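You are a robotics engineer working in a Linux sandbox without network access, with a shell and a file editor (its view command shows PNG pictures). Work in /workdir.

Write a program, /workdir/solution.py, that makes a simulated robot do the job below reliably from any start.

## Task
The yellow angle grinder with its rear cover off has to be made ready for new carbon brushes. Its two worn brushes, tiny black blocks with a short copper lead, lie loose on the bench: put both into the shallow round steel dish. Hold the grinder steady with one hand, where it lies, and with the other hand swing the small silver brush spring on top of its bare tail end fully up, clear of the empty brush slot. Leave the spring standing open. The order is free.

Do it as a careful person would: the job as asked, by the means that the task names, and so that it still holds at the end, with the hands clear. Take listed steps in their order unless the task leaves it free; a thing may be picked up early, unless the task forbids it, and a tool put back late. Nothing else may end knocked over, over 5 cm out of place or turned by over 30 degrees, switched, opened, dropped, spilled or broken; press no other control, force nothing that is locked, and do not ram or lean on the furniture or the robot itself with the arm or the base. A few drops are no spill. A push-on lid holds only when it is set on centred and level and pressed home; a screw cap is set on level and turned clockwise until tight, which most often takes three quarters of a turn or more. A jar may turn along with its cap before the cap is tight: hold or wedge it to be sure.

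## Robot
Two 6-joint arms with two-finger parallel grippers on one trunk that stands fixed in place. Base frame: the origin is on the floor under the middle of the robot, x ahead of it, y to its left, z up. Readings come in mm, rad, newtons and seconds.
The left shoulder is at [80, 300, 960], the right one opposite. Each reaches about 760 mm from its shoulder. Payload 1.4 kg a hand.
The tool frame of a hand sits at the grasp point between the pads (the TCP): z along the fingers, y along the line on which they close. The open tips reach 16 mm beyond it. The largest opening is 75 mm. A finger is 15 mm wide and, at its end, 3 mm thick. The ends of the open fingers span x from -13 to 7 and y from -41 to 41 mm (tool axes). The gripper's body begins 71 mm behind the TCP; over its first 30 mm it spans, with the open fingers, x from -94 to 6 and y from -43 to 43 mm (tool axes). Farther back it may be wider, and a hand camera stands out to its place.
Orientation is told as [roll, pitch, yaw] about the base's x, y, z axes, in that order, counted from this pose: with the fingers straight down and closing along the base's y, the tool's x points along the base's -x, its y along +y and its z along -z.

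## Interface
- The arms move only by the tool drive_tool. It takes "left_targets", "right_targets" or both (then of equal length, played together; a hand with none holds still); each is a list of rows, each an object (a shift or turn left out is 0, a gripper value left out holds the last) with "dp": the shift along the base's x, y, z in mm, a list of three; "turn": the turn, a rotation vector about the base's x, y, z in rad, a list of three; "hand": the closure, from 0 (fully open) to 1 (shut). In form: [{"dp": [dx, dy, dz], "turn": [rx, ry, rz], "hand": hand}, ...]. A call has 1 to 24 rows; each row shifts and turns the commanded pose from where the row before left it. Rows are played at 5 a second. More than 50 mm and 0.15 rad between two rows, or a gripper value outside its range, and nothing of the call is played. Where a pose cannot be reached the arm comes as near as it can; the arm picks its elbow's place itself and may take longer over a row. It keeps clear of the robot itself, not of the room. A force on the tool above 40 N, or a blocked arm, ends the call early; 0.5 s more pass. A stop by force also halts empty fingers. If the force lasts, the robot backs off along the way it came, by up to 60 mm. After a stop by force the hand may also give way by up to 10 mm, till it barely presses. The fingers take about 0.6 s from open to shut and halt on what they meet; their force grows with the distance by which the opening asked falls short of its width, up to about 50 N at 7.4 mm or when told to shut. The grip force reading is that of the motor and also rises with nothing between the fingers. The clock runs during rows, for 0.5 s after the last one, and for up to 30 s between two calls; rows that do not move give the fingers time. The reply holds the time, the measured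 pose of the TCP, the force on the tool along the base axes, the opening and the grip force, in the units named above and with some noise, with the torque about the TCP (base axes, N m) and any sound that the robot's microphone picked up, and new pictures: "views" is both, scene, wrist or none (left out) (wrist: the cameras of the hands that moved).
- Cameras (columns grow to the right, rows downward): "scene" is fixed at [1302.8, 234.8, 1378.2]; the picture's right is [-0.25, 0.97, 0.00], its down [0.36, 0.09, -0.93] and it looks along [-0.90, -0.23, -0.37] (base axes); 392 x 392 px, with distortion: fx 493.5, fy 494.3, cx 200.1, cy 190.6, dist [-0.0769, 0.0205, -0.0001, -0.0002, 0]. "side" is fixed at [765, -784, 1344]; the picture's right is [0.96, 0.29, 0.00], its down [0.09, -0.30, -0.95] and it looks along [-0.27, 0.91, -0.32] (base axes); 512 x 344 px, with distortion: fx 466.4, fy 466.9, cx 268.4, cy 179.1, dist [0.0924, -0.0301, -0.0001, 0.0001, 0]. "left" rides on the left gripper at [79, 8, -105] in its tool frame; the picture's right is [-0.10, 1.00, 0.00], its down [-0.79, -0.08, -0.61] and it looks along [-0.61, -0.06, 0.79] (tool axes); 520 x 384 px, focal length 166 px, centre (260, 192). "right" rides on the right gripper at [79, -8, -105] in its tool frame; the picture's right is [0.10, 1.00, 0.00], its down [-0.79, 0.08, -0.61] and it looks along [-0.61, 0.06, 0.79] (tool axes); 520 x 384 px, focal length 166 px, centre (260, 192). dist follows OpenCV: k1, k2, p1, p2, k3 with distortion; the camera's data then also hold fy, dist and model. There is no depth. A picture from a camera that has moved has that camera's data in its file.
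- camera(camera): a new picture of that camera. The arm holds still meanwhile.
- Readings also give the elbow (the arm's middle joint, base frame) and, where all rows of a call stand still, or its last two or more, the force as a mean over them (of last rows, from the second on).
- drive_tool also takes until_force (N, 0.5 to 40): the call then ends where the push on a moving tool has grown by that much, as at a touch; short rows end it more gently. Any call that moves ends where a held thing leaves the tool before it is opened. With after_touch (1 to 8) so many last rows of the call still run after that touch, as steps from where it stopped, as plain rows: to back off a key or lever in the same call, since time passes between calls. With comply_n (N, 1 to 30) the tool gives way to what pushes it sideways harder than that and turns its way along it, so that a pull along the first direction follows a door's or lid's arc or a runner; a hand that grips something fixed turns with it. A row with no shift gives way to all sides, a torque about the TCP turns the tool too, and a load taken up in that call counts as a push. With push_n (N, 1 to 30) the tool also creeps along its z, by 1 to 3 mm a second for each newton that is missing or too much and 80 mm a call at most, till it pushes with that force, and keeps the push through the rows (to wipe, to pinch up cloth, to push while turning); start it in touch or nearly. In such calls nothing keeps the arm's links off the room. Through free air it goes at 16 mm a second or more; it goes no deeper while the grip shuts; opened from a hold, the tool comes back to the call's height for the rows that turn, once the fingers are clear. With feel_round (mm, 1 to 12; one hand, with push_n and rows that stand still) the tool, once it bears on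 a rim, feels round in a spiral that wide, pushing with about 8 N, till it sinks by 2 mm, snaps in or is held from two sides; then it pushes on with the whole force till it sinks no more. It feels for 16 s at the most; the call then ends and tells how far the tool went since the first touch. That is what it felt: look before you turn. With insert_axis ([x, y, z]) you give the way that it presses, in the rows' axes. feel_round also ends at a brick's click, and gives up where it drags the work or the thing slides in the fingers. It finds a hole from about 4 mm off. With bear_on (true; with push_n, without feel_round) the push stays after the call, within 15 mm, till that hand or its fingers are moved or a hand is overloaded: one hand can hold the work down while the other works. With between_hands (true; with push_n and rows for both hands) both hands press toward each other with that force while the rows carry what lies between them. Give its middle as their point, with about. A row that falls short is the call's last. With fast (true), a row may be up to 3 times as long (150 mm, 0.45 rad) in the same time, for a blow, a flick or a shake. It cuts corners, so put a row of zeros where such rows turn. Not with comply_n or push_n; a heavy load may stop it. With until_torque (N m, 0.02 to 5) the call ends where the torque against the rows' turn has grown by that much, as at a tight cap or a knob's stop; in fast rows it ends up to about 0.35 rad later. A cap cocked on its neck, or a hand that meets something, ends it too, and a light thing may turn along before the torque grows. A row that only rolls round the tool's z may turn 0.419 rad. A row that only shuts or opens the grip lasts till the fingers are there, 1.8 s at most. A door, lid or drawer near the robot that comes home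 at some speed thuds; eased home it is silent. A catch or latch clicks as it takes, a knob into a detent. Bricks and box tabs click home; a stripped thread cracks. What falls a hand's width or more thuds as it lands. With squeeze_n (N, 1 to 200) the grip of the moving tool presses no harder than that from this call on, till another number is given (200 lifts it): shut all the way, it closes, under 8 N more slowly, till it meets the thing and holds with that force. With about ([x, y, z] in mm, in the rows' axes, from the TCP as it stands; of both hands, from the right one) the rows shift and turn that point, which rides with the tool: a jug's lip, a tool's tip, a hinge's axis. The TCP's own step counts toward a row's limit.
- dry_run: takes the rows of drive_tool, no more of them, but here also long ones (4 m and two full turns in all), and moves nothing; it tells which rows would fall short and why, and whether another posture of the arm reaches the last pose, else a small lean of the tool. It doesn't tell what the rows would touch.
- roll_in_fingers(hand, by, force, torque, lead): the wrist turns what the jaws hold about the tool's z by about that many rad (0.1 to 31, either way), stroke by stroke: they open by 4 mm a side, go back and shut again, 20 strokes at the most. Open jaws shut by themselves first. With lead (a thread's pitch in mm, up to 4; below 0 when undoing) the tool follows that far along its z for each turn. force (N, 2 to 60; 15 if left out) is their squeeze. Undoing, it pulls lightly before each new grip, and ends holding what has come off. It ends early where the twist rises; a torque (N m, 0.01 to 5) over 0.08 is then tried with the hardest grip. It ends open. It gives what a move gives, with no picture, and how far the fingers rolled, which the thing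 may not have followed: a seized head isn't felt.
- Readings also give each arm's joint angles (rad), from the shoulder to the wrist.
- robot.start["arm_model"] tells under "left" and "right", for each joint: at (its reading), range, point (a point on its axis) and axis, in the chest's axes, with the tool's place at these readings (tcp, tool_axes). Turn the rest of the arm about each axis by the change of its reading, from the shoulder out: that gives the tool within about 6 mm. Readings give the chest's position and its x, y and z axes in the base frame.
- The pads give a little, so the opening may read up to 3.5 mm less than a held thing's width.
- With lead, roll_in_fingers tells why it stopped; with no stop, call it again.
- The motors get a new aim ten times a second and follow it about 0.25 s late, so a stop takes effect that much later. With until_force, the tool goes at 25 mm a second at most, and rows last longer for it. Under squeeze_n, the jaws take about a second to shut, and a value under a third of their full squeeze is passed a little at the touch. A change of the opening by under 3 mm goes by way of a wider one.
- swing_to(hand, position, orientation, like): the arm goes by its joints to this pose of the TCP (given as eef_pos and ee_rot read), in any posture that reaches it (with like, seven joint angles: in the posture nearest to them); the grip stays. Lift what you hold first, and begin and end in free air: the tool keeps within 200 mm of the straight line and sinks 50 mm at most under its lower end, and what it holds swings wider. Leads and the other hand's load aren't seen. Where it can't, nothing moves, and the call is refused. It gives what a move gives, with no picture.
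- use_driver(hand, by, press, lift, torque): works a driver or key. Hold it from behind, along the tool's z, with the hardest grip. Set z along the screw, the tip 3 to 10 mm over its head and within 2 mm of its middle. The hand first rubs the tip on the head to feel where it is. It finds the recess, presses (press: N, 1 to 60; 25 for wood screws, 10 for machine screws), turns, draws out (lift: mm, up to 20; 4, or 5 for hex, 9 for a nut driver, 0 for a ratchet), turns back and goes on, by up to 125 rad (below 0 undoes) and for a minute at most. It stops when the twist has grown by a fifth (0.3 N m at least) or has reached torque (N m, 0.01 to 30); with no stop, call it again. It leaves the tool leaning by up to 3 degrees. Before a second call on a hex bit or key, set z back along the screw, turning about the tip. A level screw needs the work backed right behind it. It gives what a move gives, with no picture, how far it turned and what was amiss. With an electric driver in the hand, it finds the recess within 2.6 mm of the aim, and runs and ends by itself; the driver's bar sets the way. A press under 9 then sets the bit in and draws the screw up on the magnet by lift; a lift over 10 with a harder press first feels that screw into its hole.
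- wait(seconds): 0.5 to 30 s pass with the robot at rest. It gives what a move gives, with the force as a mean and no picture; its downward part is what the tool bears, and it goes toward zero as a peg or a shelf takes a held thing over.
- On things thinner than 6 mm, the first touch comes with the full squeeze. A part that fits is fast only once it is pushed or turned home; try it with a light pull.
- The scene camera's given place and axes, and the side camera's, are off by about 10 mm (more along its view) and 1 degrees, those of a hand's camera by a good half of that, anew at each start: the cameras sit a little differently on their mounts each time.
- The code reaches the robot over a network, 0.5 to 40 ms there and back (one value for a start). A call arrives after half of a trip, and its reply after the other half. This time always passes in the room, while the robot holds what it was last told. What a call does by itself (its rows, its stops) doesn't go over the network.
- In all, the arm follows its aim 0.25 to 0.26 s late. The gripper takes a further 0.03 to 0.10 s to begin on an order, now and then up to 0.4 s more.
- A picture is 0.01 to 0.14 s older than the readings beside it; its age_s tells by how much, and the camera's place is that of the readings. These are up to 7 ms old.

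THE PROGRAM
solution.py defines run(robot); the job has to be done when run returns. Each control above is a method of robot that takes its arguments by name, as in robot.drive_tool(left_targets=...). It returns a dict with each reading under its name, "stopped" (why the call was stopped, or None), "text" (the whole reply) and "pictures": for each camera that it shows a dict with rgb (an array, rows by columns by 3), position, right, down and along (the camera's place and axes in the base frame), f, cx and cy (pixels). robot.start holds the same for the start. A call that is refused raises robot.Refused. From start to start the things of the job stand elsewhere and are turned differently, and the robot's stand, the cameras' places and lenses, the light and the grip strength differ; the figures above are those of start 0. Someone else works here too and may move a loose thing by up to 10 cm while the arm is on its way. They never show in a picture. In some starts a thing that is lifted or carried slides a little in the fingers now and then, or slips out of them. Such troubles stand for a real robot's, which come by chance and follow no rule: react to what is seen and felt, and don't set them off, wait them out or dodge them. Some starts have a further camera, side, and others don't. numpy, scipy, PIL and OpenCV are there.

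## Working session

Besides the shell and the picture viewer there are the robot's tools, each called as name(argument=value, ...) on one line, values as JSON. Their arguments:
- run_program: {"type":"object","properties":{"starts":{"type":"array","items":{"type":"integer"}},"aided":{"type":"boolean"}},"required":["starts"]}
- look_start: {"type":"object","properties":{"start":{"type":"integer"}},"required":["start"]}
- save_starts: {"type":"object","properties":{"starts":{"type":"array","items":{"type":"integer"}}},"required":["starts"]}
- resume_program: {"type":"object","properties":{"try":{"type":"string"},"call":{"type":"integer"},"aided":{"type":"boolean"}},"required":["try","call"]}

Start 0 reads:
time_s: 0.0
left_eef_pos: [303.3, 300.2, 891.7]
left_ee_rot: [0.009, 0.011, -0.009]
left_force: [-0.1, 0.0, -0.6]
left_moment: [0.04, 0.03, 0.02]
left_gripper_width: 74.9
left_finger_force: 0.0
left_joint angles: [0.005, 0.129, 0.0, 2.049, 0.974, 1.58, -0.003]
left_elbow: [113.4, 298.5, 1222.0]
right_eef_pos: [308.1, -300.3, 885.2]
right_ee_rot: [-0.005, -0.013, 0.011]
right_force: [-0.6, -1.0, -0.2]
right_moment: [-0.03, 0.0, 0.03]
right_gripper_width: 75.3
right_finger_force: 0.1
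right_joint angles: [0.003, 0.136, 0.0, 2.063, 0.929, 1.576, -0.007]
right_elbow: [117.0, -297.4, 1222.0]
chest position: [0.0, -0.1, 960.2]
chest axes: [[1.0, 0.0, 0.0], [0.0, 1.0, 0.0], [0.0, 0.0, 1.0]]
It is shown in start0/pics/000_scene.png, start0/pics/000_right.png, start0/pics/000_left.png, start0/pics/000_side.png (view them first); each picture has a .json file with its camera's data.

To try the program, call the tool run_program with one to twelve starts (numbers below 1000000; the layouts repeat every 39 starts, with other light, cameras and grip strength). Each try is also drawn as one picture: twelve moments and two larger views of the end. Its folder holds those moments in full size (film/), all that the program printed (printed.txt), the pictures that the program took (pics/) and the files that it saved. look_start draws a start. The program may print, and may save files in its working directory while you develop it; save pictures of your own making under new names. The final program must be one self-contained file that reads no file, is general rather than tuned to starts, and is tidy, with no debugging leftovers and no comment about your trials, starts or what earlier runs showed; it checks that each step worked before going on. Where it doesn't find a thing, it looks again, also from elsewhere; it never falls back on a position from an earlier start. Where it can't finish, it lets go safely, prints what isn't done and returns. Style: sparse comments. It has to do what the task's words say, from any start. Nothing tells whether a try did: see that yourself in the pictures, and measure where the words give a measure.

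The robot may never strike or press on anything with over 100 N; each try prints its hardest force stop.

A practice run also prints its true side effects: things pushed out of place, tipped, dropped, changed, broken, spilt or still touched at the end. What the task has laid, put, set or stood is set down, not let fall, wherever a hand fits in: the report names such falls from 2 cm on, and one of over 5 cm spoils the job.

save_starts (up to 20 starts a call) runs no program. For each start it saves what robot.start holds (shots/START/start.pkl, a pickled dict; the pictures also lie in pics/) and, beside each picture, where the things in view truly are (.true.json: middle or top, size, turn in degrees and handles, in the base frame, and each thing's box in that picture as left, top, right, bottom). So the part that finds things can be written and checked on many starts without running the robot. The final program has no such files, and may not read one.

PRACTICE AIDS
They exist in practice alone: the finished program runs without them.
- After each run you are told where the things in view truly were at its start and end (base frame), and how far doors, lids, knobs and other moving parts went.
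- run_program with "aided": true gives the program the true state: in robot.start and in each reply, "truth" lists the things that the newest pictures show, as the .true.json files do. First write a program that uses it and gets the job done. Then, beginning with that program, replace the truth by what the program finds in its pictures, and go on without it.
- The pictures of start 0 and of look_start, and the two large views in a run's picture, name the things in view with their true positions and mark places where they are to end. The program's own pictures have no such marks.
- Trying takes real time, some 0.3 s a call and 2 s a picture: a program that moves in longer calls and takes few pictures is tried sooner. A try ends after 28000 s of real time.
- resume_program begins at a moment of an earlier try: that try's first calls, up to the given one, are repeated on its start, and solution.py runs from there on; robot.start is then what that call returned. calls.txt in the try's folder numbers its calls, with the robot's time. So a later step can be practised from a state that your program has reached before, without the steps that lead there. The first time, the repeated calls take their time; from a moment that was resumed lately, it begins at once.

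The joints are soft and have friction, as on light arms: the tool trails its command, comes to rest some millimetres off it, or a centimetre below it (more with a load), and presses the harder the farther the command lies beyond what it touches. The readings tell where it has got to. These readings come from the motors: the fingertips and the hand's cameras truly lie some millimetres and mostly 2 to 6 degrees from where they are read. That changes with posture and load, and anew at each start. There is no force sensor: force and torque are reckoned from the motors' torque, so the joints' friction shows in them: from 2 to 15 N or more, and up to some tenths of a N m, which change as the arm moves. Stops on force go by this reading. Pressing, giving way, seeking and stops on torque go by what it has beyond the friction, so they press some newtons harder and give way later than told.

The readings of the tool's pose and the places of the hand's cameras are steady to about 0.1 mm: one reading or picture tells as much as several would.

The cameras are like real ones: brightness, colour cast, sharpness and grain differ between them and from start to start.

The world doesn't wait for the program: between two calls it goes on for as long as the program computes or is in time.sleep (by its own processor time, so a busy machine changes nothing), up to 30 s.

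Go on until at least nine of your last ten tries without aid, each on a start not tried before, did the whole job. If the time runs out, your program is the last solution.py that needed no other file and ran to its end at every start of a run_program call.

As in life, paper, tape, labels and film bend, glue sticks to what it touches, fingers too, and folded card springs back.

```bash
cd /workdir; ls -laR . | head -50; cat start0/pics/*.json; nproc; free -g; python3 --version; pip list 2>/dev/null
```

```text
.:
total 16
drwxr-xr-x  4 agent agent 4096 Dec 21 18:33 .
drwxr-xr-x 22 root  root  4096 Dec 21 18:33 ..
drwxr-xr-x  2 agent agent 4096 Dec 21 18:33 pics
drwxr-xr-x  3 agent agent 4096 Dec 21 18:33 start0

./pics:
total 8
drwxr-xr-x 2 agent agent 4096 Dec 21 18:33 .
drwxr-xr-x 4 agent agent 4096 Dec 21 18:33 ..

./start0:
total 12
drwxr-xr-x 3 agent agent 4096 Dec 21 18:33 .
drwxr-xr-x 4 agent agent 4096 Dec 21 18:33 ..
drwxr-xr-x 2 agent agent 4096 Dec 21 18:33 pics

./start0/pics:
total 1004
drwxr-xr-x 2 agent agent   4096 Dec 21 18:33 .
drwxr-xr-x 3 agent agent   4096 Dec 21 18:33 ..
-rw-r--r-- 1 agent agent    195 Jan  1  1970 000_left.json
-rw-r--r-- 1 agent agent 255437 Jan  1  1970 000_left.png
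-rw-r--r-- 1 agent agent    196 Jan  1  1970 000_right.json
-rw-r--r-- 1 agent agent 244464 Jan  1  1970 000_right.png
-rw-r--r-- 1 agent agent    276 Jan  1  1970 000_scene.json
-rw-r--r-- 1 agent agent 219788 Jan  1  1970 000_scene.png
-rw-r--r-- 1 agent agent    273 Jan  1  1970 000_side.json
-rw-r--r-- 1 agent agent 274693 Jan  1  1970 000_side.png
{"position": [225.6, 307.7, 997.9], "right": [0.1082, 0.9941, 0.0076], "down": [0.7918, -0.0908, 0.6039], "along": [0.6011, -0.0593, -0.797], "f": 165.7, "cx": 260.0, "cy": 192.0, "age_s": 0.038}{"position": [228.1, -308.0, 988.2], "right": [-0.1071, 0.9943, -0.0071], "down": [0.7777, 0.0882, 0.6223], "along": [0.6193, 0.0611, -0.7827], "f": 165.7, "cx": 260.0, "cy": 192.0, "age_s": 0.04}{"position": [1302.8, 234.8, 1378.2], "right": [-0.2468, 0.9691, 0.0], "down": [0.356, 0.0906, -0.9301], "along": [-0.9013, -0.2295, -0.3673], "f": 493.5, "cx": 200.1, "cy": 190.6, "fy": 494.3, "dist": [-0.0769, 0.0205, -0.0001, -0.0002, 0], "model": "radial", "age_s": 0.041}{"position": [765.0, -784.0, 1344.0], "right": [0.9576, 0.288, 0.0], "down": [0.0914, -0.3039, -0.9483], "along": [-0.2731, 0.9081, -0.3173], "f": 466.4, "cx": 268.4, "cy": 179.1, "fy": 466.9, "dist": [0.0924, -0.0301, -0.0001, 0.0001, 0], "model": "radial", "age_s": 0.04}2
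               total        used        free      shared  buff/cache   available
Mem:               3           0           3           0           0           3
Swap:              0           0           0
Python 3.13.15
```

View /workdir/start0/pics/000_scene.png

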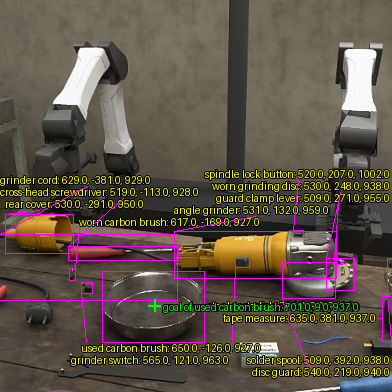

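View /workdir/start0/pics/000_right.png

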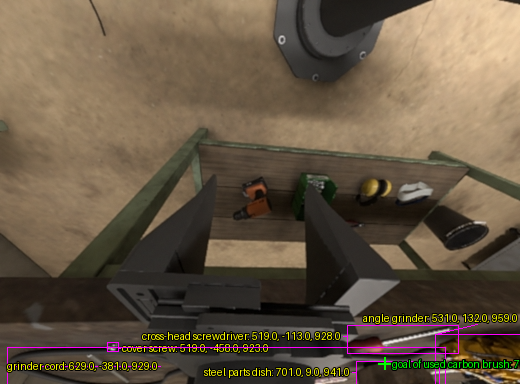

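View /workdir/start0/pics/000_left.png

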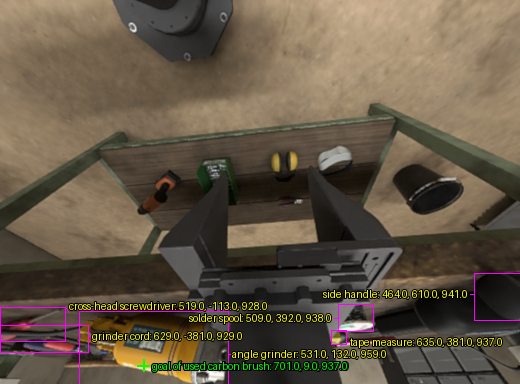

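View /workdir/start0/pics/000_side.png

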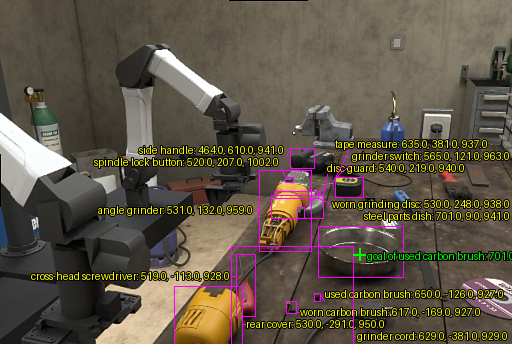

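save_starts(starts=[0,1,2,3,4,5,6,7,8,9,10,11,12,13,14,15,16,17,18,19])

```text
shots/0: start.pkl, pics/000_scene.true.json, pics/000_right.true.json, pics/000_left.true.json, pics/000_side.true.json
shots/1: start.pkl, pics/000_scene.true.json, pics/000_right.true.json, pics/000_left.true.json, pics/000_side.true.json
shots/2: start.pkl, pics/000_scene.true.json, pics/000_right.true.json, pics/000_left.true.json, pics/000_side.true.json
shots/3: start.pkl, pics/000_scene.true.json, pics/000_right.true.json, pics/000_left.true.json, pics/000_side.true.json
shots/4: start.pkl, pics/000_scene.true.json, pics/000_right.true.json, pics/000_left.true.json, pics/000_side.true.json
shots/5: start.pkl, pics/000_scene.true.json, pics/000_right.true.json, pics/000_left.true.json, pics/000_side.true.json
shots/6: start.pkl, pics/000_scene.true.json, pics/000_right.true.json, pics/000_left.true.json, pics/000_side.true.json
shots/7: start.pkl, pics/000_scene.true.json, pics/000_right.true.json, pics/000_left.true.json, pics/000_side.true.json
shots/8: start.pkl, pics/000_scene.true.json, pics/000_right.true.json, pics/000_left.true.json, pics/000_side.true.json
shots/9: start.pkl, pics/000_scene.true.json, pics/000_right.true.json, pics/000_left.true.json, pics/000_side.true.json
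shots/10: start.pkl, pics/000_scene.true.json, pics/000_right.true.json, pics/000_left.true.json, pics/000_side.true.json
shots/11: start.pkl, pics/000_scene.true.json, pics/000_right.true.json, pics/000_left.true.json, pics/000_side.true.json
shots/12: start.pkl, pics/000_scene.true.json, pics/000_right.true.json, pics/000_left.true.json, pics/000_side.true.json
shots/13: start.pkl, pics/000_scene.true.json, pics/000_right.true.json, pics/000_left.true.json, pics/000_side.true.json
shots/14: start.pkl, pics/000_scene.true.json, pics/000_right.true.json, pics/000_left.true.json, pics/000_side.true.json
shots/15: start.pkl, pics/000_scene.true.json, pics/000_right.true.json, pics/000_left.true.json, pics/000_side.true.json
shots/16: start.pkl, pics/000_scene.true.json, pics/000_right.true.json, pics/000_left.true.json, pics/000_side.true.json
shots/17: start.pkl, pics/000_scene.true.json, pics/000_right.true.json, pics/000_left.true.json, pics/000_side.true.json
shots/18: start.pkl, pics/000_scene.true.json, pics/000_right.true.json, pics/000_left.true.json, pics/000_side.true.json
shots/19: start.pkl, pics/000_scene.true.json, pics/000_right.true.json, pics/000_left.true.json, pics/000_side.true.json
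```

save_starts(starts=[20,21,22,23,24,25,26,27,28,29,30,31,32,33,34,35,36,37,38])

```text
shots/20: start.pkl, pics/000_scene.true.json, pics/000_right.true.json, pics/000_left.true.json, pics/000_side.true.json
shots/21: start.pkl, pics/000_scene.true.json, pics/000_right.true.json, pics/000_left.true.json, pics/000_side.true.json
shots/22: start.pkl, pics/000_scene.true.json, pics/000_right.true.json, pics/000_left.true.json, pics/000_side.true.json
shots/23: start.pkl, pics/000_scene.true.json, pics/000_right.true.json, pics/000_left.true.json, pics/000_side.true.json
shots/24: start.pkl, pics/000_scene.true.json, pics/000_right.true.json, pics/000_left.true.json, pics/000_side.true.json
shots/25: start.pkl, pics/000_scene.true.json, pics/000_right.true.json, pics/000_left.true.json, pics/000_side.true.json
shots/26: start.pkl, pics/000_scene.true.json, pics/000_right.true.json, pics/000_left.true.json, pics/000_side.true.json
shots/27: start.pkl, pics/000_scene.true.json, pics/000_right.true.json, pics/000_left.true.json, pics/000_side.true.json
shots/28: start.pkl, pics/000_scene.true.json, pics/000_right.true.json, pics/000_left.true.json, pics/000_side.true.json
shots/29: start.pkl, pics/000_scene.true.json, pics/000_right.true.json, pics/000_left.true.json, pics/000_side.true.json
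shots/30: start.pkl, pics/000_scene.true.json, pics/000_right.true.json, pics/000_left.true.json, pics/000_side.true.json
shots/31: start.pkl, pics/000_scene.true.json, pics/000_right.true.json, pics/000_left.true.json, pics/000_side.true.json
shots/32: start.pkl, pics/000_scene.true.json, pics/000_right.true.json, pics/000_left.true.json, pics/000_side.true.json
shots/33: start.pkl, pics/000_scene.true.json, pics/000_right.true.json, pics/000_left.true.json, pics/000_side.true.json
shots/34: start.pkl, pics/000_scene.true.json, pics/000_right.true.json, pics/000_left.true.json, pics/000_side.true.json
shots/35: start.pkl, pics/000_scene.true.json, pics/000_right.true.json, pics/000_left.true.json, pics/000_side.true.json
shots/36: start.pkl, pics/000_scene.true.json, pics/000_right.true.json, pics/000_left.true.json, pics/000_side.true.json
shots/37: start.pkl, pics/000_scene.true.json, pics/000_right.true.json, pics/000_left.true.json, pics/000_side.true.json
shots/38: start.pkl, pics/000_scene.true.json, pics/000_right.true.json, pics/000_left.true.json, pics/000_side.true.json
```

```bash
cd /workdir; mkdir -p dev; cat > dev/summ.py <<'E'
import pickle,json,glob,numpy as np
for i in range(39):
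    s=pickle.load(open(f'shots/{i}/start.pkl','rb'))
    T={}
    for f in glob.glob(f'shots/{i}/pics/*.true.json'):
        for t in json.load(open(f))['things']:
            T[t['name']]=t
    def g(n):
        t=T.get(n)
        if not t: return '-'
        return f"{[int(x) for x in t['centre']]} y{t.get('yaw')} t{t.get('tilt')}"
    p=s['pictures']
    print(i,list(p.keys())[3:],p['scene']['rgb'].shape[:2],p['scene']['position'],p['left']['rgb'].shape[:2],p['left']['f'],'L',s['left_eef_pos'],'chest',s['chest position'])
    print('   G',g('angle grinder'),'D',g('steel parts dish'),T.get('steel parts dish',{}).get('size'),'B1',g('worn carbon brush'),'B2',g('used carbon brush'))
    if i<39: print('   ',[n for n in T if n not in('angle grinder','steel parts dish','worn carbon brush','used carbon brush','guard clamp lever','worn grinding disc','disc guard','spindle lock button','grinder switch','grinder cord')])
E
python3 dev/summ.py
```

```text
0 ['side'] (392, 392) [1302.8  234.8 1378.2] (384, 520) 165.7 L [303.3, 300.2, 891.7] chest [0.0, -0.1, 960.2]
   G [531, 132, 959] y0.0 t99 D [701, 9, 941] y-1.0 t0 [150.0, 146.0, 42.0] B1 [617, -169, 927] y168.0 t0 B2 [650, -126, 927] y-90.0 t90
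    ['solder spool', 'rear cover', 'cover screw', 'cross-head screwdriver', 'tape measure', 'side handle']
1 ['side'] (392, 392) [1234.1  162.  1504.9] (384, 520) 165.7 L [306.2, 299.7, 885.5] chest [0.0, 0.0, 960.0]
   G [531, 132, 959] y0.0 t99 D [665, 30, 941] y-90.0 t0 [150.0, 146.0, 42.0] B1 [660, -75, 927] y63.0 t0 B2 [650, -126, 927] y-90.0 t90
    ['solder spool', 'rear cover', 'cross-head screwdriver', 'tape lock slider', 'tape measure', 'side handle', 'soldering gun']
2 ['side'] (392, 392) [ 668.4 -509.  1747.5] (384, 520) 165.7 L [305.9, 298.6, 885.7] chest [0.2, 0.1, 960.2]
   G [531, 132, 959] y0.0 t99 D [677, 51, 941] y-3.0 t0 [150.0, 146.0, 42.0] B1 [628, -69, 927] y-61.0 t0 B2 [650, -126, 927] y-90.0 t90
    ['solder spool', 'rear cover', 'cover screw', 'cross-head screwdriver', 'tape hook', 'tape measure']
3 ['side'] (392, 392) [ 461.8  169.7 1943.4] (384, 520) 165.7 L [305.6, 301.8, 1033.5] chest [-0.0, 0.2, 960.0]
   G [431, 132, 959] y0.0 t99 D [573, 33, 941] y-172.0 t0 [150.0, 146.0, 42.0] B1 [578, -139, 927] y78.0 t0 B2 [550, -126, 927] y-90.0 t90
    ['solder spool', 'cover screw', 'tape measure', 'rear cover', 'soldering gun', 'blue lead', 'spare switch']
4 ['side'] (392, 392) [ 616.1 -596.7 1687. ] (384, 520) 165.7 L [305.8, 300.0, 885.3] chest [-0.0, 0.0, 959.9]
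   G [531, 132, 959] y0.0 t99 D [665, 30, 941] y-90.0 t0 [150.0, 146.0, 42.0] B1 [611, -174, 927] y20.0 t0 B2 [650, -126, 927] y-90.0 t90
    ['solder spool', 'rear cover', 'cover screw', 'cross-head screwdriver', 'tape hook', 'tape measure']
5 ['side'] (392, 392) [ 503.3 -581.1 1713.8] (384, 520) 165.7 L [306.2, 301.9, 885.2] chest [-0.0, 0.0, 960.1]
   G [531, 132, 959] y0.0 t99 D [672, -3, 941] y89.0 t0 [150.0, 146.0, 42.0] B1 [603, -135, 927] y107.0 t0 B2 [650, -126, 927] y-90.0 t90
    ['solder spool', 'rear cover', 'cross-head screwdriver', 'tape measure', 'side handle', 'soldering gun', 'blue lead']
6 ['side'] (392, 392) [1006.6 -541.3 1532.7] (384, 520) 165.7 L [306.9, 300.5, 885.6] chest [-0.3, -0.1, 960.0]
   G [531, 82, 959] y0.0 t99 D [674, -2, 941] y-94.0 t0 [150.0, 146.0, 42.0] B1 [657, -236, 927] y-79.0 t0 B2 [650, -176, 927] y-90.0 t90
    ['solder spool', 'rear cover', 'cross-head screwdriver', 'cover screw', 'side handle', 'soldering gun', 'tape measure']
7 ['side'] (392, 392) [1330.1  176.5 1270.6] (384, 520) 165.7 L [306.2, 298.2, 885.0] chest [0.1, -0.0, 959.9]
   G [531, 82, 959] y0.0 t99 D [676, -21, 941] y89.0 t0 [150.0, 146.0, 42.0] B1 [597, -132, 927] y-174.0 t0 B2 [650, -176, 927] y-90.0 t90
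    ['solder spool', 'rear cover', 'cross-head screwdriver', 'cover screw', 'side handle', 'soldering gun', 'tape measure']
8 ['side'] (392, 392) [ 934.7 -473.4 1664.1] (384, 520) 165.7 L [307.0, 299.9, 885.0] chest [-0.0, 0.1, 960.2]
   G [531, 132, 959] y0.0 t99 D [673, 35, 941] y91.0 t0 [150.0, 146.0, 42.0] B1 [641, -166, 927] y20.0 t0 B2 [650, -126, 927] y-90.0 t90
    ['solder spool', 'rear cover', 'cover screw', 'cross-head screwdriver', 'tape lock slider', 'tape hook']
9 ['side'] (392, 392) [ 628.6 -817.7 1306.6] (384, 520) 165.7 L [306.6, 299.6, 885.2] chest [-0.1, -0.1, 960.0]
   G [531, 32, 959] y0.0 t99 D [665, -70, 941] y-90.0 t0 [150.0, 146.0, 42.0] B1 [651, -185, 927] y40.0 t0 B2 [650, -226, 927] y-90.0 t90
    ['solder spool', 'cross-head screwdriver', 'rear cover', 'side handle', 'grinder spindle', 'soldering gun', 'cover screw', 'tape measure']
10 ['side'] (392, 392) [ 969.8  -74.6 1724.3] (384, 520) 165.7 L [311.5, 302.0, 1033.0] chest [-0.0, 0.1, 960.0]
   G [381, 182, 959] y0.0 t99 D [534, 73, 941] y91.0 t0 [150.0, 146.0, 42.0] B1 [546, -50, 927] y-85.0 t0 B2 [500, -76, 927] y-90.0 t90
    ['solder spool', 'tape measure', 'blue lead', 'spare switch', 'rear cover', 'steel rod']
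11 ['side'] (392, 392) [1121.1  -33.3 1678.6] (384, 520) 165.7 L [306.5, 298.2, 884.6] chest [-0.0, 0.2, 960.1]
   G [531, 132, 959] y0.0 t99 D [665, 30, 941] y-90.0 t0 [150.0, 146.0, 42.0] B1 [665, -93, 927] y14.0 t0 B2 [650, -126, 927] y-90.0 t90
    ['solder spool', 'rear cover', 'cover screw', 'cross-head screwdriver', 'tape lock slider', 'tape measure', 'side handle']
12 ['side'] (392, 392) [ 563.5 -243.4 1932.3] (384, 520) 165.7 L [325.5, 302.6, 1027.7] chest [-0.1, 0.2, 959.9]
   G [381, 182, 959] y0.0 t99 D [541, 90, 941] y97.0 t0 [150.0, 146.0, 42.0] B1 [530, -139, 929] y105.0 t23 B2 [500, -76, 927] y-90.0 t90
    ['solder spool', 'tape hook', 'tape measure', 'blue lead', 'spare switch', 'rear cover', 'steel rod']
13 ['side'] (392, 392) [1204.   -15.6 1630.9] (384, 520) 165.7 L [397.6, 301.3, 885.6] chest [-0.1, -0.0, 960.2]
   G [581, 182, 959] y0.0 t99 D [715, 80, 941] y-90.0 t0 [150.0, 146.0, 42.0] B1 [709, -41, 927] y149.0 t0 B2 [700, -76, 927] y-90.0 t90
    ['rear cover', 'solder spool', 'cross-head screwdriver', 'tape lock slider', 'tape hook', 'tape measure', 'blue lead']
14 ['side'] (392, 392) [1161.6 -279.8 1608.3] (384, 520) 165.7 L [397.0, 299.5, 884.8] chest [-0.2, 0.1, 960.0]
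   G [581, 182, 959] y0.0 t99 D [720, 68, 941] y4.0 t0 [150.0, 146.0, 42.0] B1 [787, -50, 927] y13.0 t0 B2 [700, -76, 927] y-90.0 t90
    ['rear cover', 'solder spool', 'cross-head screwdriver', 'tape lock slider', 'tape hook', 'tape measure']
15 ['side'] (392, 392) [1111.9  162.  1689.9] (384, 520) 165.7 L [306.9, 298.4, 884.8] chest [-0.0, -0.0, 960.1]
   G [531, 132, 959] y0.0 t99 D [681, 33, 941] y-172.0 t0 [150.0, 146.0, 42.0] B1 [709, -107, 927] y108.0 t0 B2 [650, -126, 927] y-90.0 t90
    ['solder spool', 'rear cover', 'cover screw', 'cross-head screwdriver', 'tape lock slider', 'tape measure', 'side handle']
16 ['side'] (392, 392) [1315.5 -120.5 1378. ] (384, 520) 165.7 L [306.5, 302.2, 885.5] chest [-0.1, 0.1, 960.0]
   G [531, 132, 959] y0.0 t99 D [678, 50, 941] y178.0 t0 [150.0, 146.0, 42.0] B1 [633, -162, 927] y-135.0 t0 B2 [650, -126, 927] y-90.0 t90
    ['solder spool', 'rear cover', 'cover screw', 'cross-head screwdriver', 'tape hook', 'tape measure']
17 ['side'] (392, 392) [1076.6  158.2 1703.6] (384, 520) 165.7 L [306.5, 300.3, 885.0] chest [0.0, 0.0, 960.0]
   G [531, 132, 959] y0.0 t99 D [665, 30, 941] y-90.0 t0 [150.0, 146.0, 42.0] B1 [609, -133, 927] y66.0 t0 B2 [650, -126, 927] y-90.0 t90
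    ['solder spool', 'rear cover', 'cover screw', 'cross-head screwdriver', 'tape measure', 'side handle', 'soldering gun']
18 ['side'] (392, 392) [ 977.8 -503.7 1611.6] (384, 520) 165.7 L [306.5, 297.9, 885.3] chest [0.1, -0.1, 959.9]
   G [531, 132, 959] y0.0 t99 D [678, 31, 941] y101.0 t0 [150.0, 146.0, 42.0] B1 [606, -124, 927] y-56.0 t0 B2 [650, -126, 927] y-90.0 t90
    ['solder spool', 'rear cover', 'cover screw', 'cross-head screwdriver', 'tape measure', 'side handle']
19 ['side'] (392, 392) [ 472.2 -592.3 1700.8] (384, 520) 165.7 L [306.8, 299.7, 885.8] chest [0.0, -0.1, 960.1]
   G [531, 132, 959] y0.0 t99 D [670, -12, 941] y0.0 t0 [150.0, 146.0, 42.0] B1 [602, -179, 927] y-84.0 t0 B2 [650, -126, 927] y-90.0 t90
    ['solder spool', 'rear cover', 'cover screw', 'cross-head screwdriver', 'tape measure', 'side handle', 'soldering gun']
20 ['side'] (392, 392) [ 413.4 -595.5 1692.2] (384, 520) 165.7 L [307.7, 300.0, 885.0] chest [-0.0, -0.2, 960.1]
   G [531, 132, 959] y0.0 t99 D [674, 49, 941] y7.0 t0 [150.0, 146.0, 42.0] B1 [642, -184, 927] y84.0 t0 B2 [650, -126, 927] y-90.0 t90
    ['solder spool', 'rear cover', 'cover screw', 'cross-head screwdriver', 'tape lock slider', 'tape measure', 'side handle']
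21 ['side'] (392, 392) [ 768.8 -494.4 1728.6] (384, 520) 165.7 L [393.7, 300.6, 890.1] chest [-0.2, -0.2, 960.0]
   G [581, 132, 959] y0.0 t99 D [715, 30, 941] y-90.0 t0 [150.0, 146.0, 42.0] B1 [790, -69, 927] y-113.0 t0 B2 [700, -126, 927] y-90.0 t90
    ['solder spool', 'rear cover', 'cover screw', 'cross-head screwdriver', 'tape measure', 'soldering gun', 'side handle']
22 ['side'] (392, 392) [ 903.9 -428.  1711.9] (384, 520) 165.7 L [306.9, 300.4, 885.7] chest [-0.2, 0.1, 959.9]
   G [531, 132, 959] y0.0 t99 D [665, 54, 941] y-94.0 t0 [150.0, 146.0, 42.0] B1 [669, -174, 927] y31.0 t0 B2 [650, -126, 927] y-90.0 t90
    ['solder spool', 'rear cover', 'cover screw', 'cross-head screwdriver', 'tape lock slider', 'tape measure']
23 ['side'] (392, 392) [ 274.2 -599.7 1650.6] (384, 520) 165.7 L [306.1, 302.5, 885.6] chest [0.2, 0.1, 960.2]
   G [531, 132, 959] y0.0 t99 D [686, 34, 941] y4.0 t0 [150.0, 146.0, 42.0] B1 [623, -163, 927] y-175.0 t0 B2 [650, -126, 927] y-90.0 t90
    ['solder spool', 'rear cover', 'cover screw', 'cross-head screwdriver', 'tape hook', 'tape measure']
24 ['side'] (392, 392) [ 374.6 -735.7 1497.6] (384, 520) 165.7 L [306.8, 300.7, 885.6] chest [-0.1, 0.1, 960.0]
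   G [531, 132, 959] y0.0 t99 D [668, -11, 941] y-86.0 t0 [150.0, 146.0, 42.0] B1 [605, -171, 927] y89.0 t0 B2 [650, -126, 927] y-90.0 t90
    ['solder spool', 'rear cover', 'cover screw', 'cross-head screwdriver', 'tape measure', 'side handle', 'soldering gun']
25 ['side'] (392, 392) [1051.6 -221.3 1713.3] (384, 520) 165.7 L [306.1, 299.9, 884.3] chest [-0.1, -0.0, 960.2]
   G [531, 132, 959] y0.0 t99 D [670, 61, 941] y180.0 t0 [150.0, 146.0, 42.0] B1 [668, -164, 927] y-122.0 t0 B2 [650, -126, 927] y-90.0 t90
    ['solder spool', 'rear cover', 'cover screw', 'cross-head screwdriver', 'tape lock slider', 'tape hook']
26 ['side'] (392, 392) [1150.7 -212.1 1607.7] (384, 520) 165.7 L [306.5, 302.8, 885.2] chest [-0.0, -0.1, 960.0]
   G [531, 32, 959] y0.0 t99 D [665, -70, 941] y-90.0 t0 [150.0, 146.0, 42.0] B1 [649, -204, 927] y34.0 t0 B2 [650, -226, 927] y-90.0 t90
    ['solder spool', 'cross-head screwdriver', 'rear cover', 'side handle', 'flange nut', 'grinder spindle', 'soldering gun', 'tape measure']
27 ['side'] (392, 392) [1301.7 -132.7 1400.3] (384, 520) 165.7 L [307.7, 297.3, 885.5] chest [0.1, -0.1, 960.0]
   G [531, 132, 959] y0.0 t99 D [673, 46, 941] y174.0 t0 [150.0, 146.0, 42.0] B1 [637, -198, 927] y-34.0 t0 B2 [650, -126, 927] y-90.0 t90
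    ['solder spool', 'rear cover', 'cover screw', 'cross-head screwdriver', 'tape lock slider', 'tape measure', 'side handle']
28 ['side'] (392, 392) [ 605.5 -710.3 1543. ] (384, 520) 165.7 L [306.2, 299.5, 885.3] chest [-0.1, 0.1, 960.0]
   G [531, 82, 959] y0.0 t99 D [665, -20, 941] y-90.0 t0 [150.0, 146.0, 42.0] B1 [695, -132, 927] y126.0 t0 B2 [650, -176, 927] y-90.0 t90
    ['solder spool', 'rear cover', 'grinder spindle', 'cross-head screwdriver', 'cover screw', 'side handle', 'soldering gun', 'tape measure']
29 ['side'] (392, 392) [ 789.1 -634.1 1604.6] (384, 520) 165.7 L [307.7, 301.5, 885.8] chest [-0.0, -0.2, 959.9]
   G [531, 132, 959] y0.0 t99 D [683, 46, 941] y-8.0 t0 [150.0, 146.0, 42.0] B1 [727, -88, 927] y-156.0 t0 B2 [650, -126, 927] y-90.0 t90
    ['solder spool', 'rear cover', 'cover screw', 'cross-head screwdriver', 'tape lock slider', 'tape measure', 'side handle']
30 ['side'] (392, 392) [ 522.3 -604.1 1686.7] (384, 520) 165.7 L [305.6, 299.4, 880.3] chest [0.0, -0.1, 960.1]
   G [531, 32, 959] y0.0 t99 D [665, -70, 941] y-90.0 t0 [150.0, 146.0, 42.0] B1 [676, -173, 927] y45.0 t0 B2 [650, -226, 927] y-90.0 t90
    ['solder spool', 'cross-head screwdriver', 'rear cover', 'side handle', 'flange nut', 'grinder spindle', 'soldering gun', 'tape hook']
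31 ['side'] (392, 392) [1099.6  -93.6 1707.6] (384, 520) 165.7 L [307.7, 298.5, 884.4] chest [-0.0, 0.1, 960.0]
   G [531, 132, 959] y0.0 t99 D [677, 32, 941] y88.0 t0 [150.0, 146.0, 42.0] B1 [598, -202, 927] y-25.0 t0 B2 [650, -126, 927] y-90.0 t90
    ['solder spool', 'rear cover', 'cover screw', 'cross-head screwdriver', 'tape lock slider', 'tape measure']
32 ['side'] (392, 392) [1151.2   69.5 1643.1] (384, 520) 165.7 L [305.6, 300.0, 885.6] chest [-0.2, 0.3, 959.9]
   G [531, 82, 959] y0.0 t99 D [665, -20, 941] y-90.0 t0 [150.0, 146.0, 42.0] B1 [683, -195, 927] y-19.0 t0 B2 [650, -176, 927] y-90.0 t90
    ['solder spool', 'rear cover', 'grinder spindle', 'cross-head screwdriver', 'cover screw', 'side handle', 'soldering gun', 'tape measure']
33 ['side'] (392, 392) [ 701.1 -508.7 1742.1] (384, 520) 165.7 L [306.0, 297.2, 885.0] chest [-0.1, 0.1, 960.0]
   G [531, 132, 959] y0.0 t99 D [665, 30, 941] y-90.0 t0 [150.0, 146.0, 42.0] B1 [687, -147, 927] y-93.0 t0 B2 [650, -126, 927] y-90.0 t90
    ['solder spool', 'rear cover', 'cover screw', 'cross-head screwdriver', 'tape measure', 'side handle', 'soldering gun']
34 ['side'] (392, 392) [ 850.  -448.4 1735.8] (384, 520) 165.7 L [305.2, 302.1, 885.9] chest [-0.1, -0.2, 960.0]
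   G [531, 32, 959] y0.0 t99 D [669, -60, 941] y-178.0 t0 [150.0, 146.0, 42.0] B1 [723, -206, 927] y-64.0 t0 B2 [650, -226, 927] y-90.0 t90
    ['solder spool', 'cross-head screwdriver', 'rear cover', 'side handle', 'grinder spindle', 'soldering gun', 'soldering gun trigger', 'tape measure']
35 ['side'] (392, 392) [1126.2 -460.3 1491.5] (384, 520) 165.7 L [307.1, 298.0, 885.4] chest [-0.1, -0.2, 960.0]
   G [531, 132, 959] y0.0 t99 D [678, 42, 941] y-166.0 t0 [150.0, 146.0, 42.0] B1 [609, -118, 927] y-129.0 t0 B2 [650, -126, 927] y-90.0 t90
    ['solder spool', 'rear cover', 'cover screw', 'cross-head screwdriver', 'tape lock slider', 'tape hook']
36 ['side'] (392, 392) [1358.7  -54.4 1298.1] (384, 520) 165.7 L [302.7, 302.5, 889.4] chest [-0.1, 0.0, 960.1]
   G [531, 82, 959] y0.0 t99 D [685, -11, 941] y-78.0 t0 [150.0, 146.0, 42.0] B1 [648, -143, 927] y155.0 t0 B2 [650, -176, 927] y-90.0 t90
    ['solder spool', 'rear cover', 'cross-head screwdriver', 'cover screw', 'side handle', 'soldering gun', 'tape measure']
37 ['side'] (392, 392) [ 799.1 -553.6 1688.1] (384, 520) 165.7 L [305.6, 298.1, 885.0] chest [0.2, -0.0, 960.0]
   G [531, 132, 959] y0.0 t99 D [692, 45, 941] y-96.0 t0 [150.0, 146.0, 42.0] B1 [632, -208, 927] y-138.0 t0 B2 [650, -126, 927] y-90.0 t90
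    ['solder spool', 'rear cover', 'cover screw', 'cross-head screwdriver', 'tape lock slider', 'tape measure', 'side handle']
38 ['side'] (392, 392) [1048.9  162.  1736.5] (384, 520) 165.7 L [303.9, 300.9, 887.4] chest [-0.0, -0.0, 959.9]
   G [531, 132, 959] y0.0 t99 D [675, 55, 941] y180.0 t0 [150.0, 146.0, 42.0] B1 [736, -42, 927] y112.0 t0 B2 [650, -126, 927] y-90.0 t90
    ['solder spool', 'rear cover', 'cover screw', 'cross-head screwdriver', 'tape measure', 'side handle', 'soldering gun']
```

```bash
cd /workdir; cat > dev/mont.py <<'E'
import pickle,numpy as np,cv2,sys
cam=sys.argv[1]; ids=[int(x) for x in sys.argv[3:]]
ims=[]
for i in ids:
    s=pickle.load(open(f'shots/{i}/start.pkl','rb'))
    im=s['pictures'][cam]['rgb'].copy()
    cv2.putText(im,str(i),(5,20),0,0.7,(255,255,0),2)
    ims.append(im)
n=4 if cam=='scene' else 3
while len(ims)%n: ims.append(ims[0]*0)
M=np.vstack([np.hstack(ims[k:k+n]) for k in range(0,len(ims),n)])
cv2.imwrite(sys.argv[2],M[...,::-1])
E
python3 dev/mont.py scene dev/m1.png 0 1 2 3 4 5 6 7 9 10 12 13; python3 dev/mont.py side dev/m2.png 0 1 2 3 4 5 6 7 9; cat shots/3/pics/000_scene.true.json | python3 -c "
import json,sys
for t in json.load(sys.stdin)['things']: print(t)"
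```

```text
{'name': 'worn carbon brush', 'centre': [578.0, -139.0, 927.0], 'size': [14.0, 6.0, 15.0], 'yaw': 78.0, 'tilt': 0, 'foot_top_z': [920.0, 935.0]}
{'name': 'steel parts dish', 'centre': [573.0, 33.0, 941.0], 'size': [150.0, 146.0, 42.0], 'yaw': -172.0, 'tilt': 0, 'foot_top_z': [920.0, 962.0], 'box': [108, 244, 168, 306]}
{'name': 'used carbon brush', 'centre': [550.0, -126.0, 927.0], 'size': [14.0, 6.0, 16.0], 'yaw': -90.0, 'tilt': 90, 'foot_top_z': [920.0, 934.0]}
{'name': 'angle grinder', 'centre': [431.0, 132.0, 959.0], 'size': [76.0, 66.0, 279.0], 'yaw': 0.0, 'tilt': 99, 'foot_top_z': [905.0, 1013.0], 'box': [177, 233, 241, 339]}
{'name': 'guard clamp lever', 'centre': [409.0, 271.0, 955.0], 'handles': [[418.0, 280.0, 956.0]], 'moves': 'turns', 'axis': [0.01, -0.15, 0.99], 'pivot': [398.0, 260.0, 953.0], 'now': -0.0, 'shut_open': [0.0, 70.0]}
{'name': 'spindle lock button', 'centre': [420.0, 207.0, 1002.0], 'moves': 'slides', 'axis': [-0.01, 0.15, -0.99], 'now': -0.0, 'shut_open': [0.0, 4.0], 'box': [221, 306, 230, 314]}
{'name': 'solder spool', 'centre': [409.0, 392.0, 938.0], 'size': [56.0, 62.0, 36.0], 'yaw': -90.0, 'tilt': 0, 'foot_top_z': [920.0, 956.0], 'box': [252, 368, 279, 391]}
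{'name': 'worn grinding disc', 'centre': [430.0, 248.0, 938.0], 'size': [115.0, 115.0, 3.0], 'yaw': -90.0, 'tilt': 171, 'foot_top_z': [927.0, 949.0], 'box': [214, 310, 251, 352]}
{'name': 'disc guard', 'centre': [440.0, 219.0, 940.0], 'handles': [[492.0, 248.0, 938.0]], 'moves': 'turns', 'axis': [0.01, -0.15, 0.99], 'pivot': [430.0, 246.0, 948.0], 'now': -0.0, 'shut_open': [-40.0, 40.0], 'box': [203, 301, 246, 347]}
{'name': 'cover screw', 'centre': [419.0, -458.0, 923.0], 'size': [7.0, 7.0, 16.0], 'yaw': -140.0, 'tilt': 81, 'foot_top_z': [918.0, 928.0]}
{'name': 'grinder switch', 'centre': [465.0, 121.0, 963.0], 'handles': [[470.0, 126.0, 964.0]], 'moves': 'slides', 'axis': [-0.01, 0.99, 0.15], 'now': -0.0, 'shut_open': [0.0, 12.0], 'box': [189, 281, 195, 291]}
{'name': 'tape measure', 'centre': [535.0, 381.0, 937.0], 'size': [68.0, 66.0, 34.0], 'yaw': -87.0, 'tilt': 0, 'foot_top_z': [920.0, 954.0], 'box': [201, 381, 231, 397]}
{'name': 'rear cover', 'centre': [430.0, -291.0, 950.0], 'size': [72.0, 65.0, 117.0], 'yaw': 1.0, 'tilt': 95, 'foot_top_z': [913.0, 987.0], 'box': [124, 126, 159, 168]}
{'name': 'soldering gun', 'centre': [487.0, 607.0, 936.0], 'size': [238.0, 154.0, 46.0], 'yaw': -103.0, 'tilt': 4, 'foot_top_z': [903.0, 968.0]}
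{'name': 'blue lead', 'centre': [590.0, 266.0, 921.0], 'size': [74.0, 15.0, 3.0], 'yaw': -76.0, 'tilt': 0, 'foot_top_z': [920.0, 923.0], 'box': [164, 353, 186, 374]}
{'name': 'spare switch', 'centre': [595.0, 340.0, 927.0], 'size': [54.0, 18.0, 14.0], 'yaw': -80.0, 'tilt': 0, 'foot_top_z': [920.0, 934.0], 'box': [178, 384, 192, 397]}
```

View /workdir/dev/m1.png

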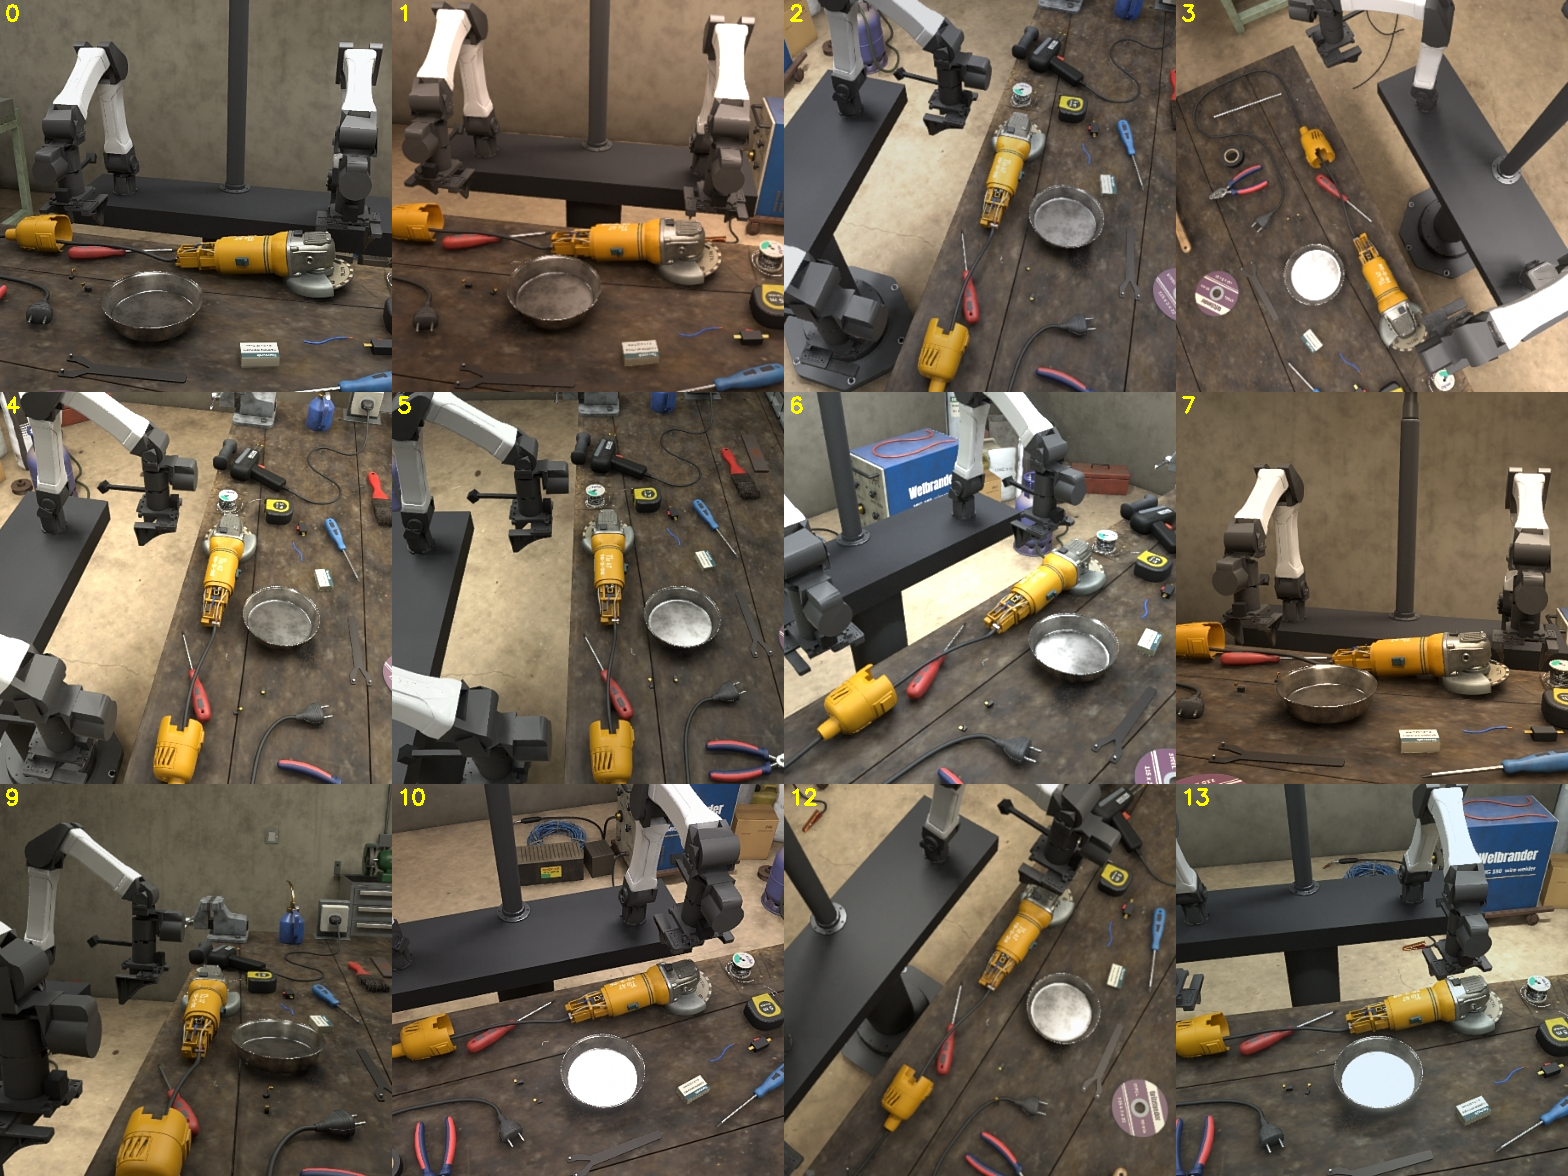

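View /workdir/dev/m2.png

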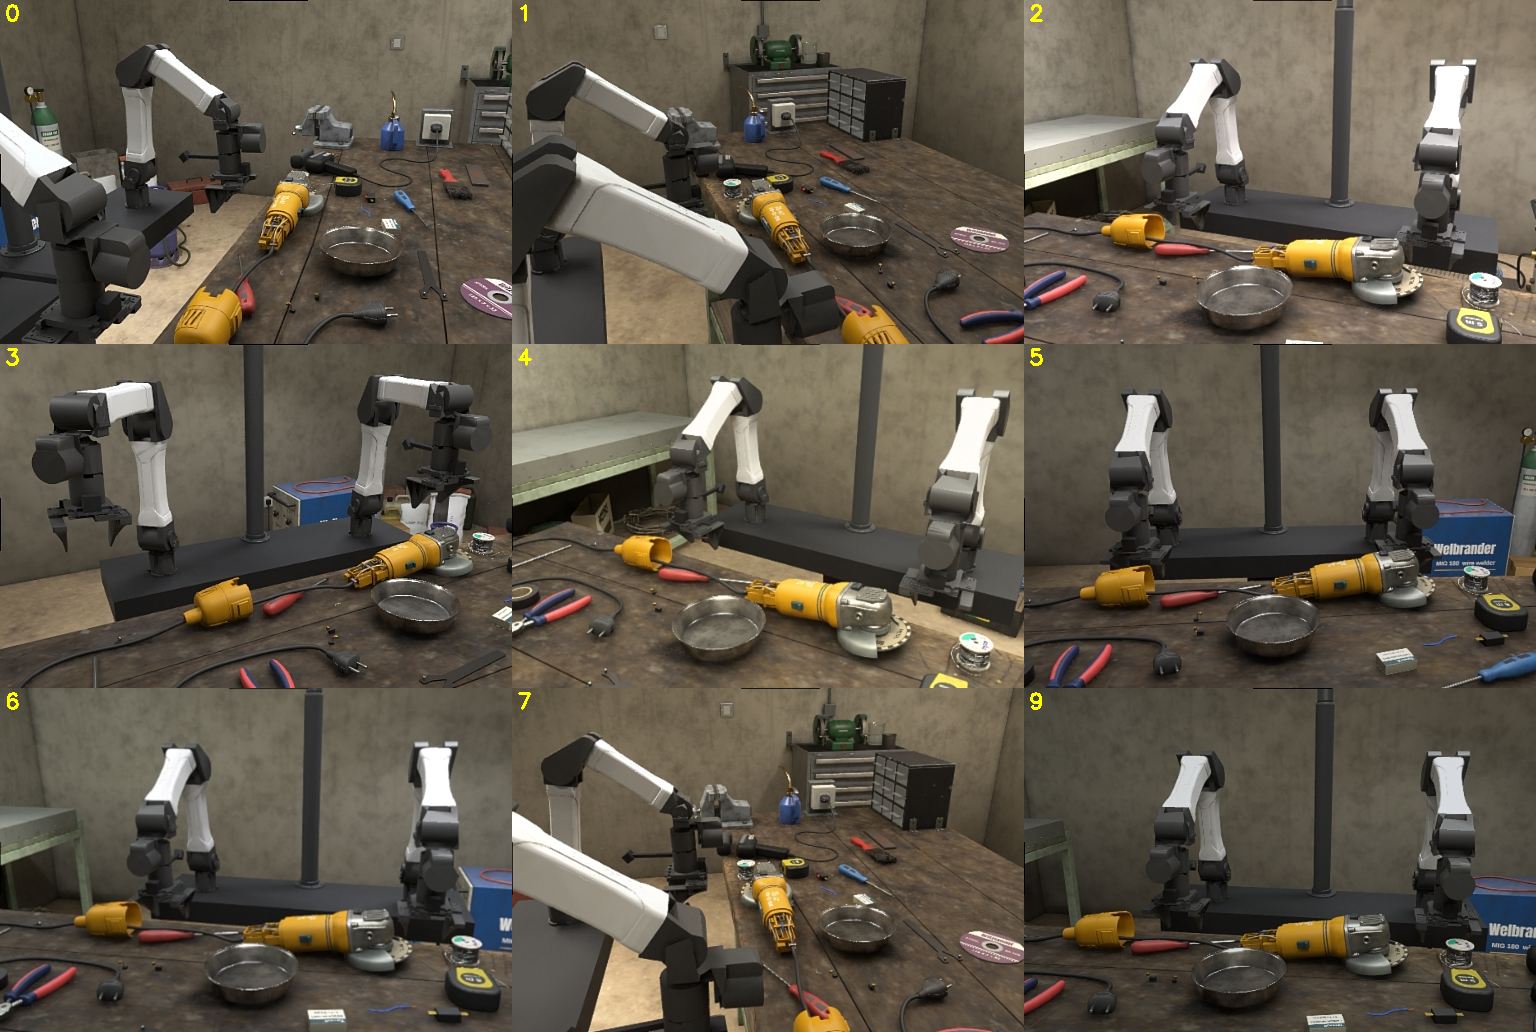

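```bash
cd /workdir; cat > solution.py <<'E'
import numpy as np, pickle, os, sys
from scipy.spatial.transform import Rotation as Rot
R0=np.diag([-1.,1,-1])
def rot(rpy): return Rot.from_euler('xyz',rpy).as_matrix()@R0
def run(robot):
    print(os.getcwd(), os.listdir('.'), sys.version, os.path.exists('/workdir/dev'), dir(robot))
    log=[]
    st={'r':robot.start}
    print(robot.start.keys())
    T={t['name']:t for t in robot.start['truth']}
    print(list(T))
    cmd={h:[np.array(robot.start[h+'_eef_pos']),rot(robot.start[h+'_ee_rot'])] for h in('left','right')}
    def go(h,p,rpy,hand=None,**kw):
        p=np.array(p,float);R=rot(rpy)
        d=p-cmd[h][0]; w=Rot.from_matrix(R@cmd[h][1].T).as_rotvec()
        n=int(max(1,np.ceil(np.linalg.norm(d)/30),np.ceil(np.linalg.norm(w)/0.12)))
        rows=[{'dp':list(d/n),'turn':list(w/n)} for i in range(n)]
        if hand is not None:
            for r in rows:r['hand']=hand
        rows+=[{'dp':[0,0,0]}]*2
        r=robot.drive_tool(**{h+'_targets':rows},**kw)
        cmd[h]=[p,R]
        print('cmd',p,rpy,'got',r[h+'_eef_pos'],r[h+'_ee_rot'],r[h+'_force'],r['stopped'],r['time_s'])
        log.append(r)
        return r
    r=go('right',[308,-300,1080],[0,0,0],views='wrist')
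    print(r['text']); print(r.keys())
    go('left',[308,300,1080],[0,0,0],views='wrist')
    go('right',[600,-150,1060],[0,0,0],views='wrist')
    go('right',[620,-150,980],[0,0,0],views='wrist')
    go('right',[620,-150,1060],[0,0,0])
    go('right',[531,20,1060],[0,0,0],views='wrist')
    r=go('right',[531,20,1010],[0,0,0],views='wrist')
    for t in r['truth']: print(t)
    go('right',[590,20,1010],[0,-0.3,0],views='wrist')
    r=go('right',[610,20,1020],[0,-0.6,0],views='both')
    for t in r['truth']: print(t)
    go('right',[531,0,1060],[0,0,0.8],views='wrist')
    go('right',[531,0,1010],[0,0,1.5],views='wrist')
    go('right',[531,0,1080],[0,0,1.5])
    go('right',[400,-200,1080],[0,0,0])
    pickle.dump(log,open('log.pkl','wb'))
E
```

```text
(no output)
```

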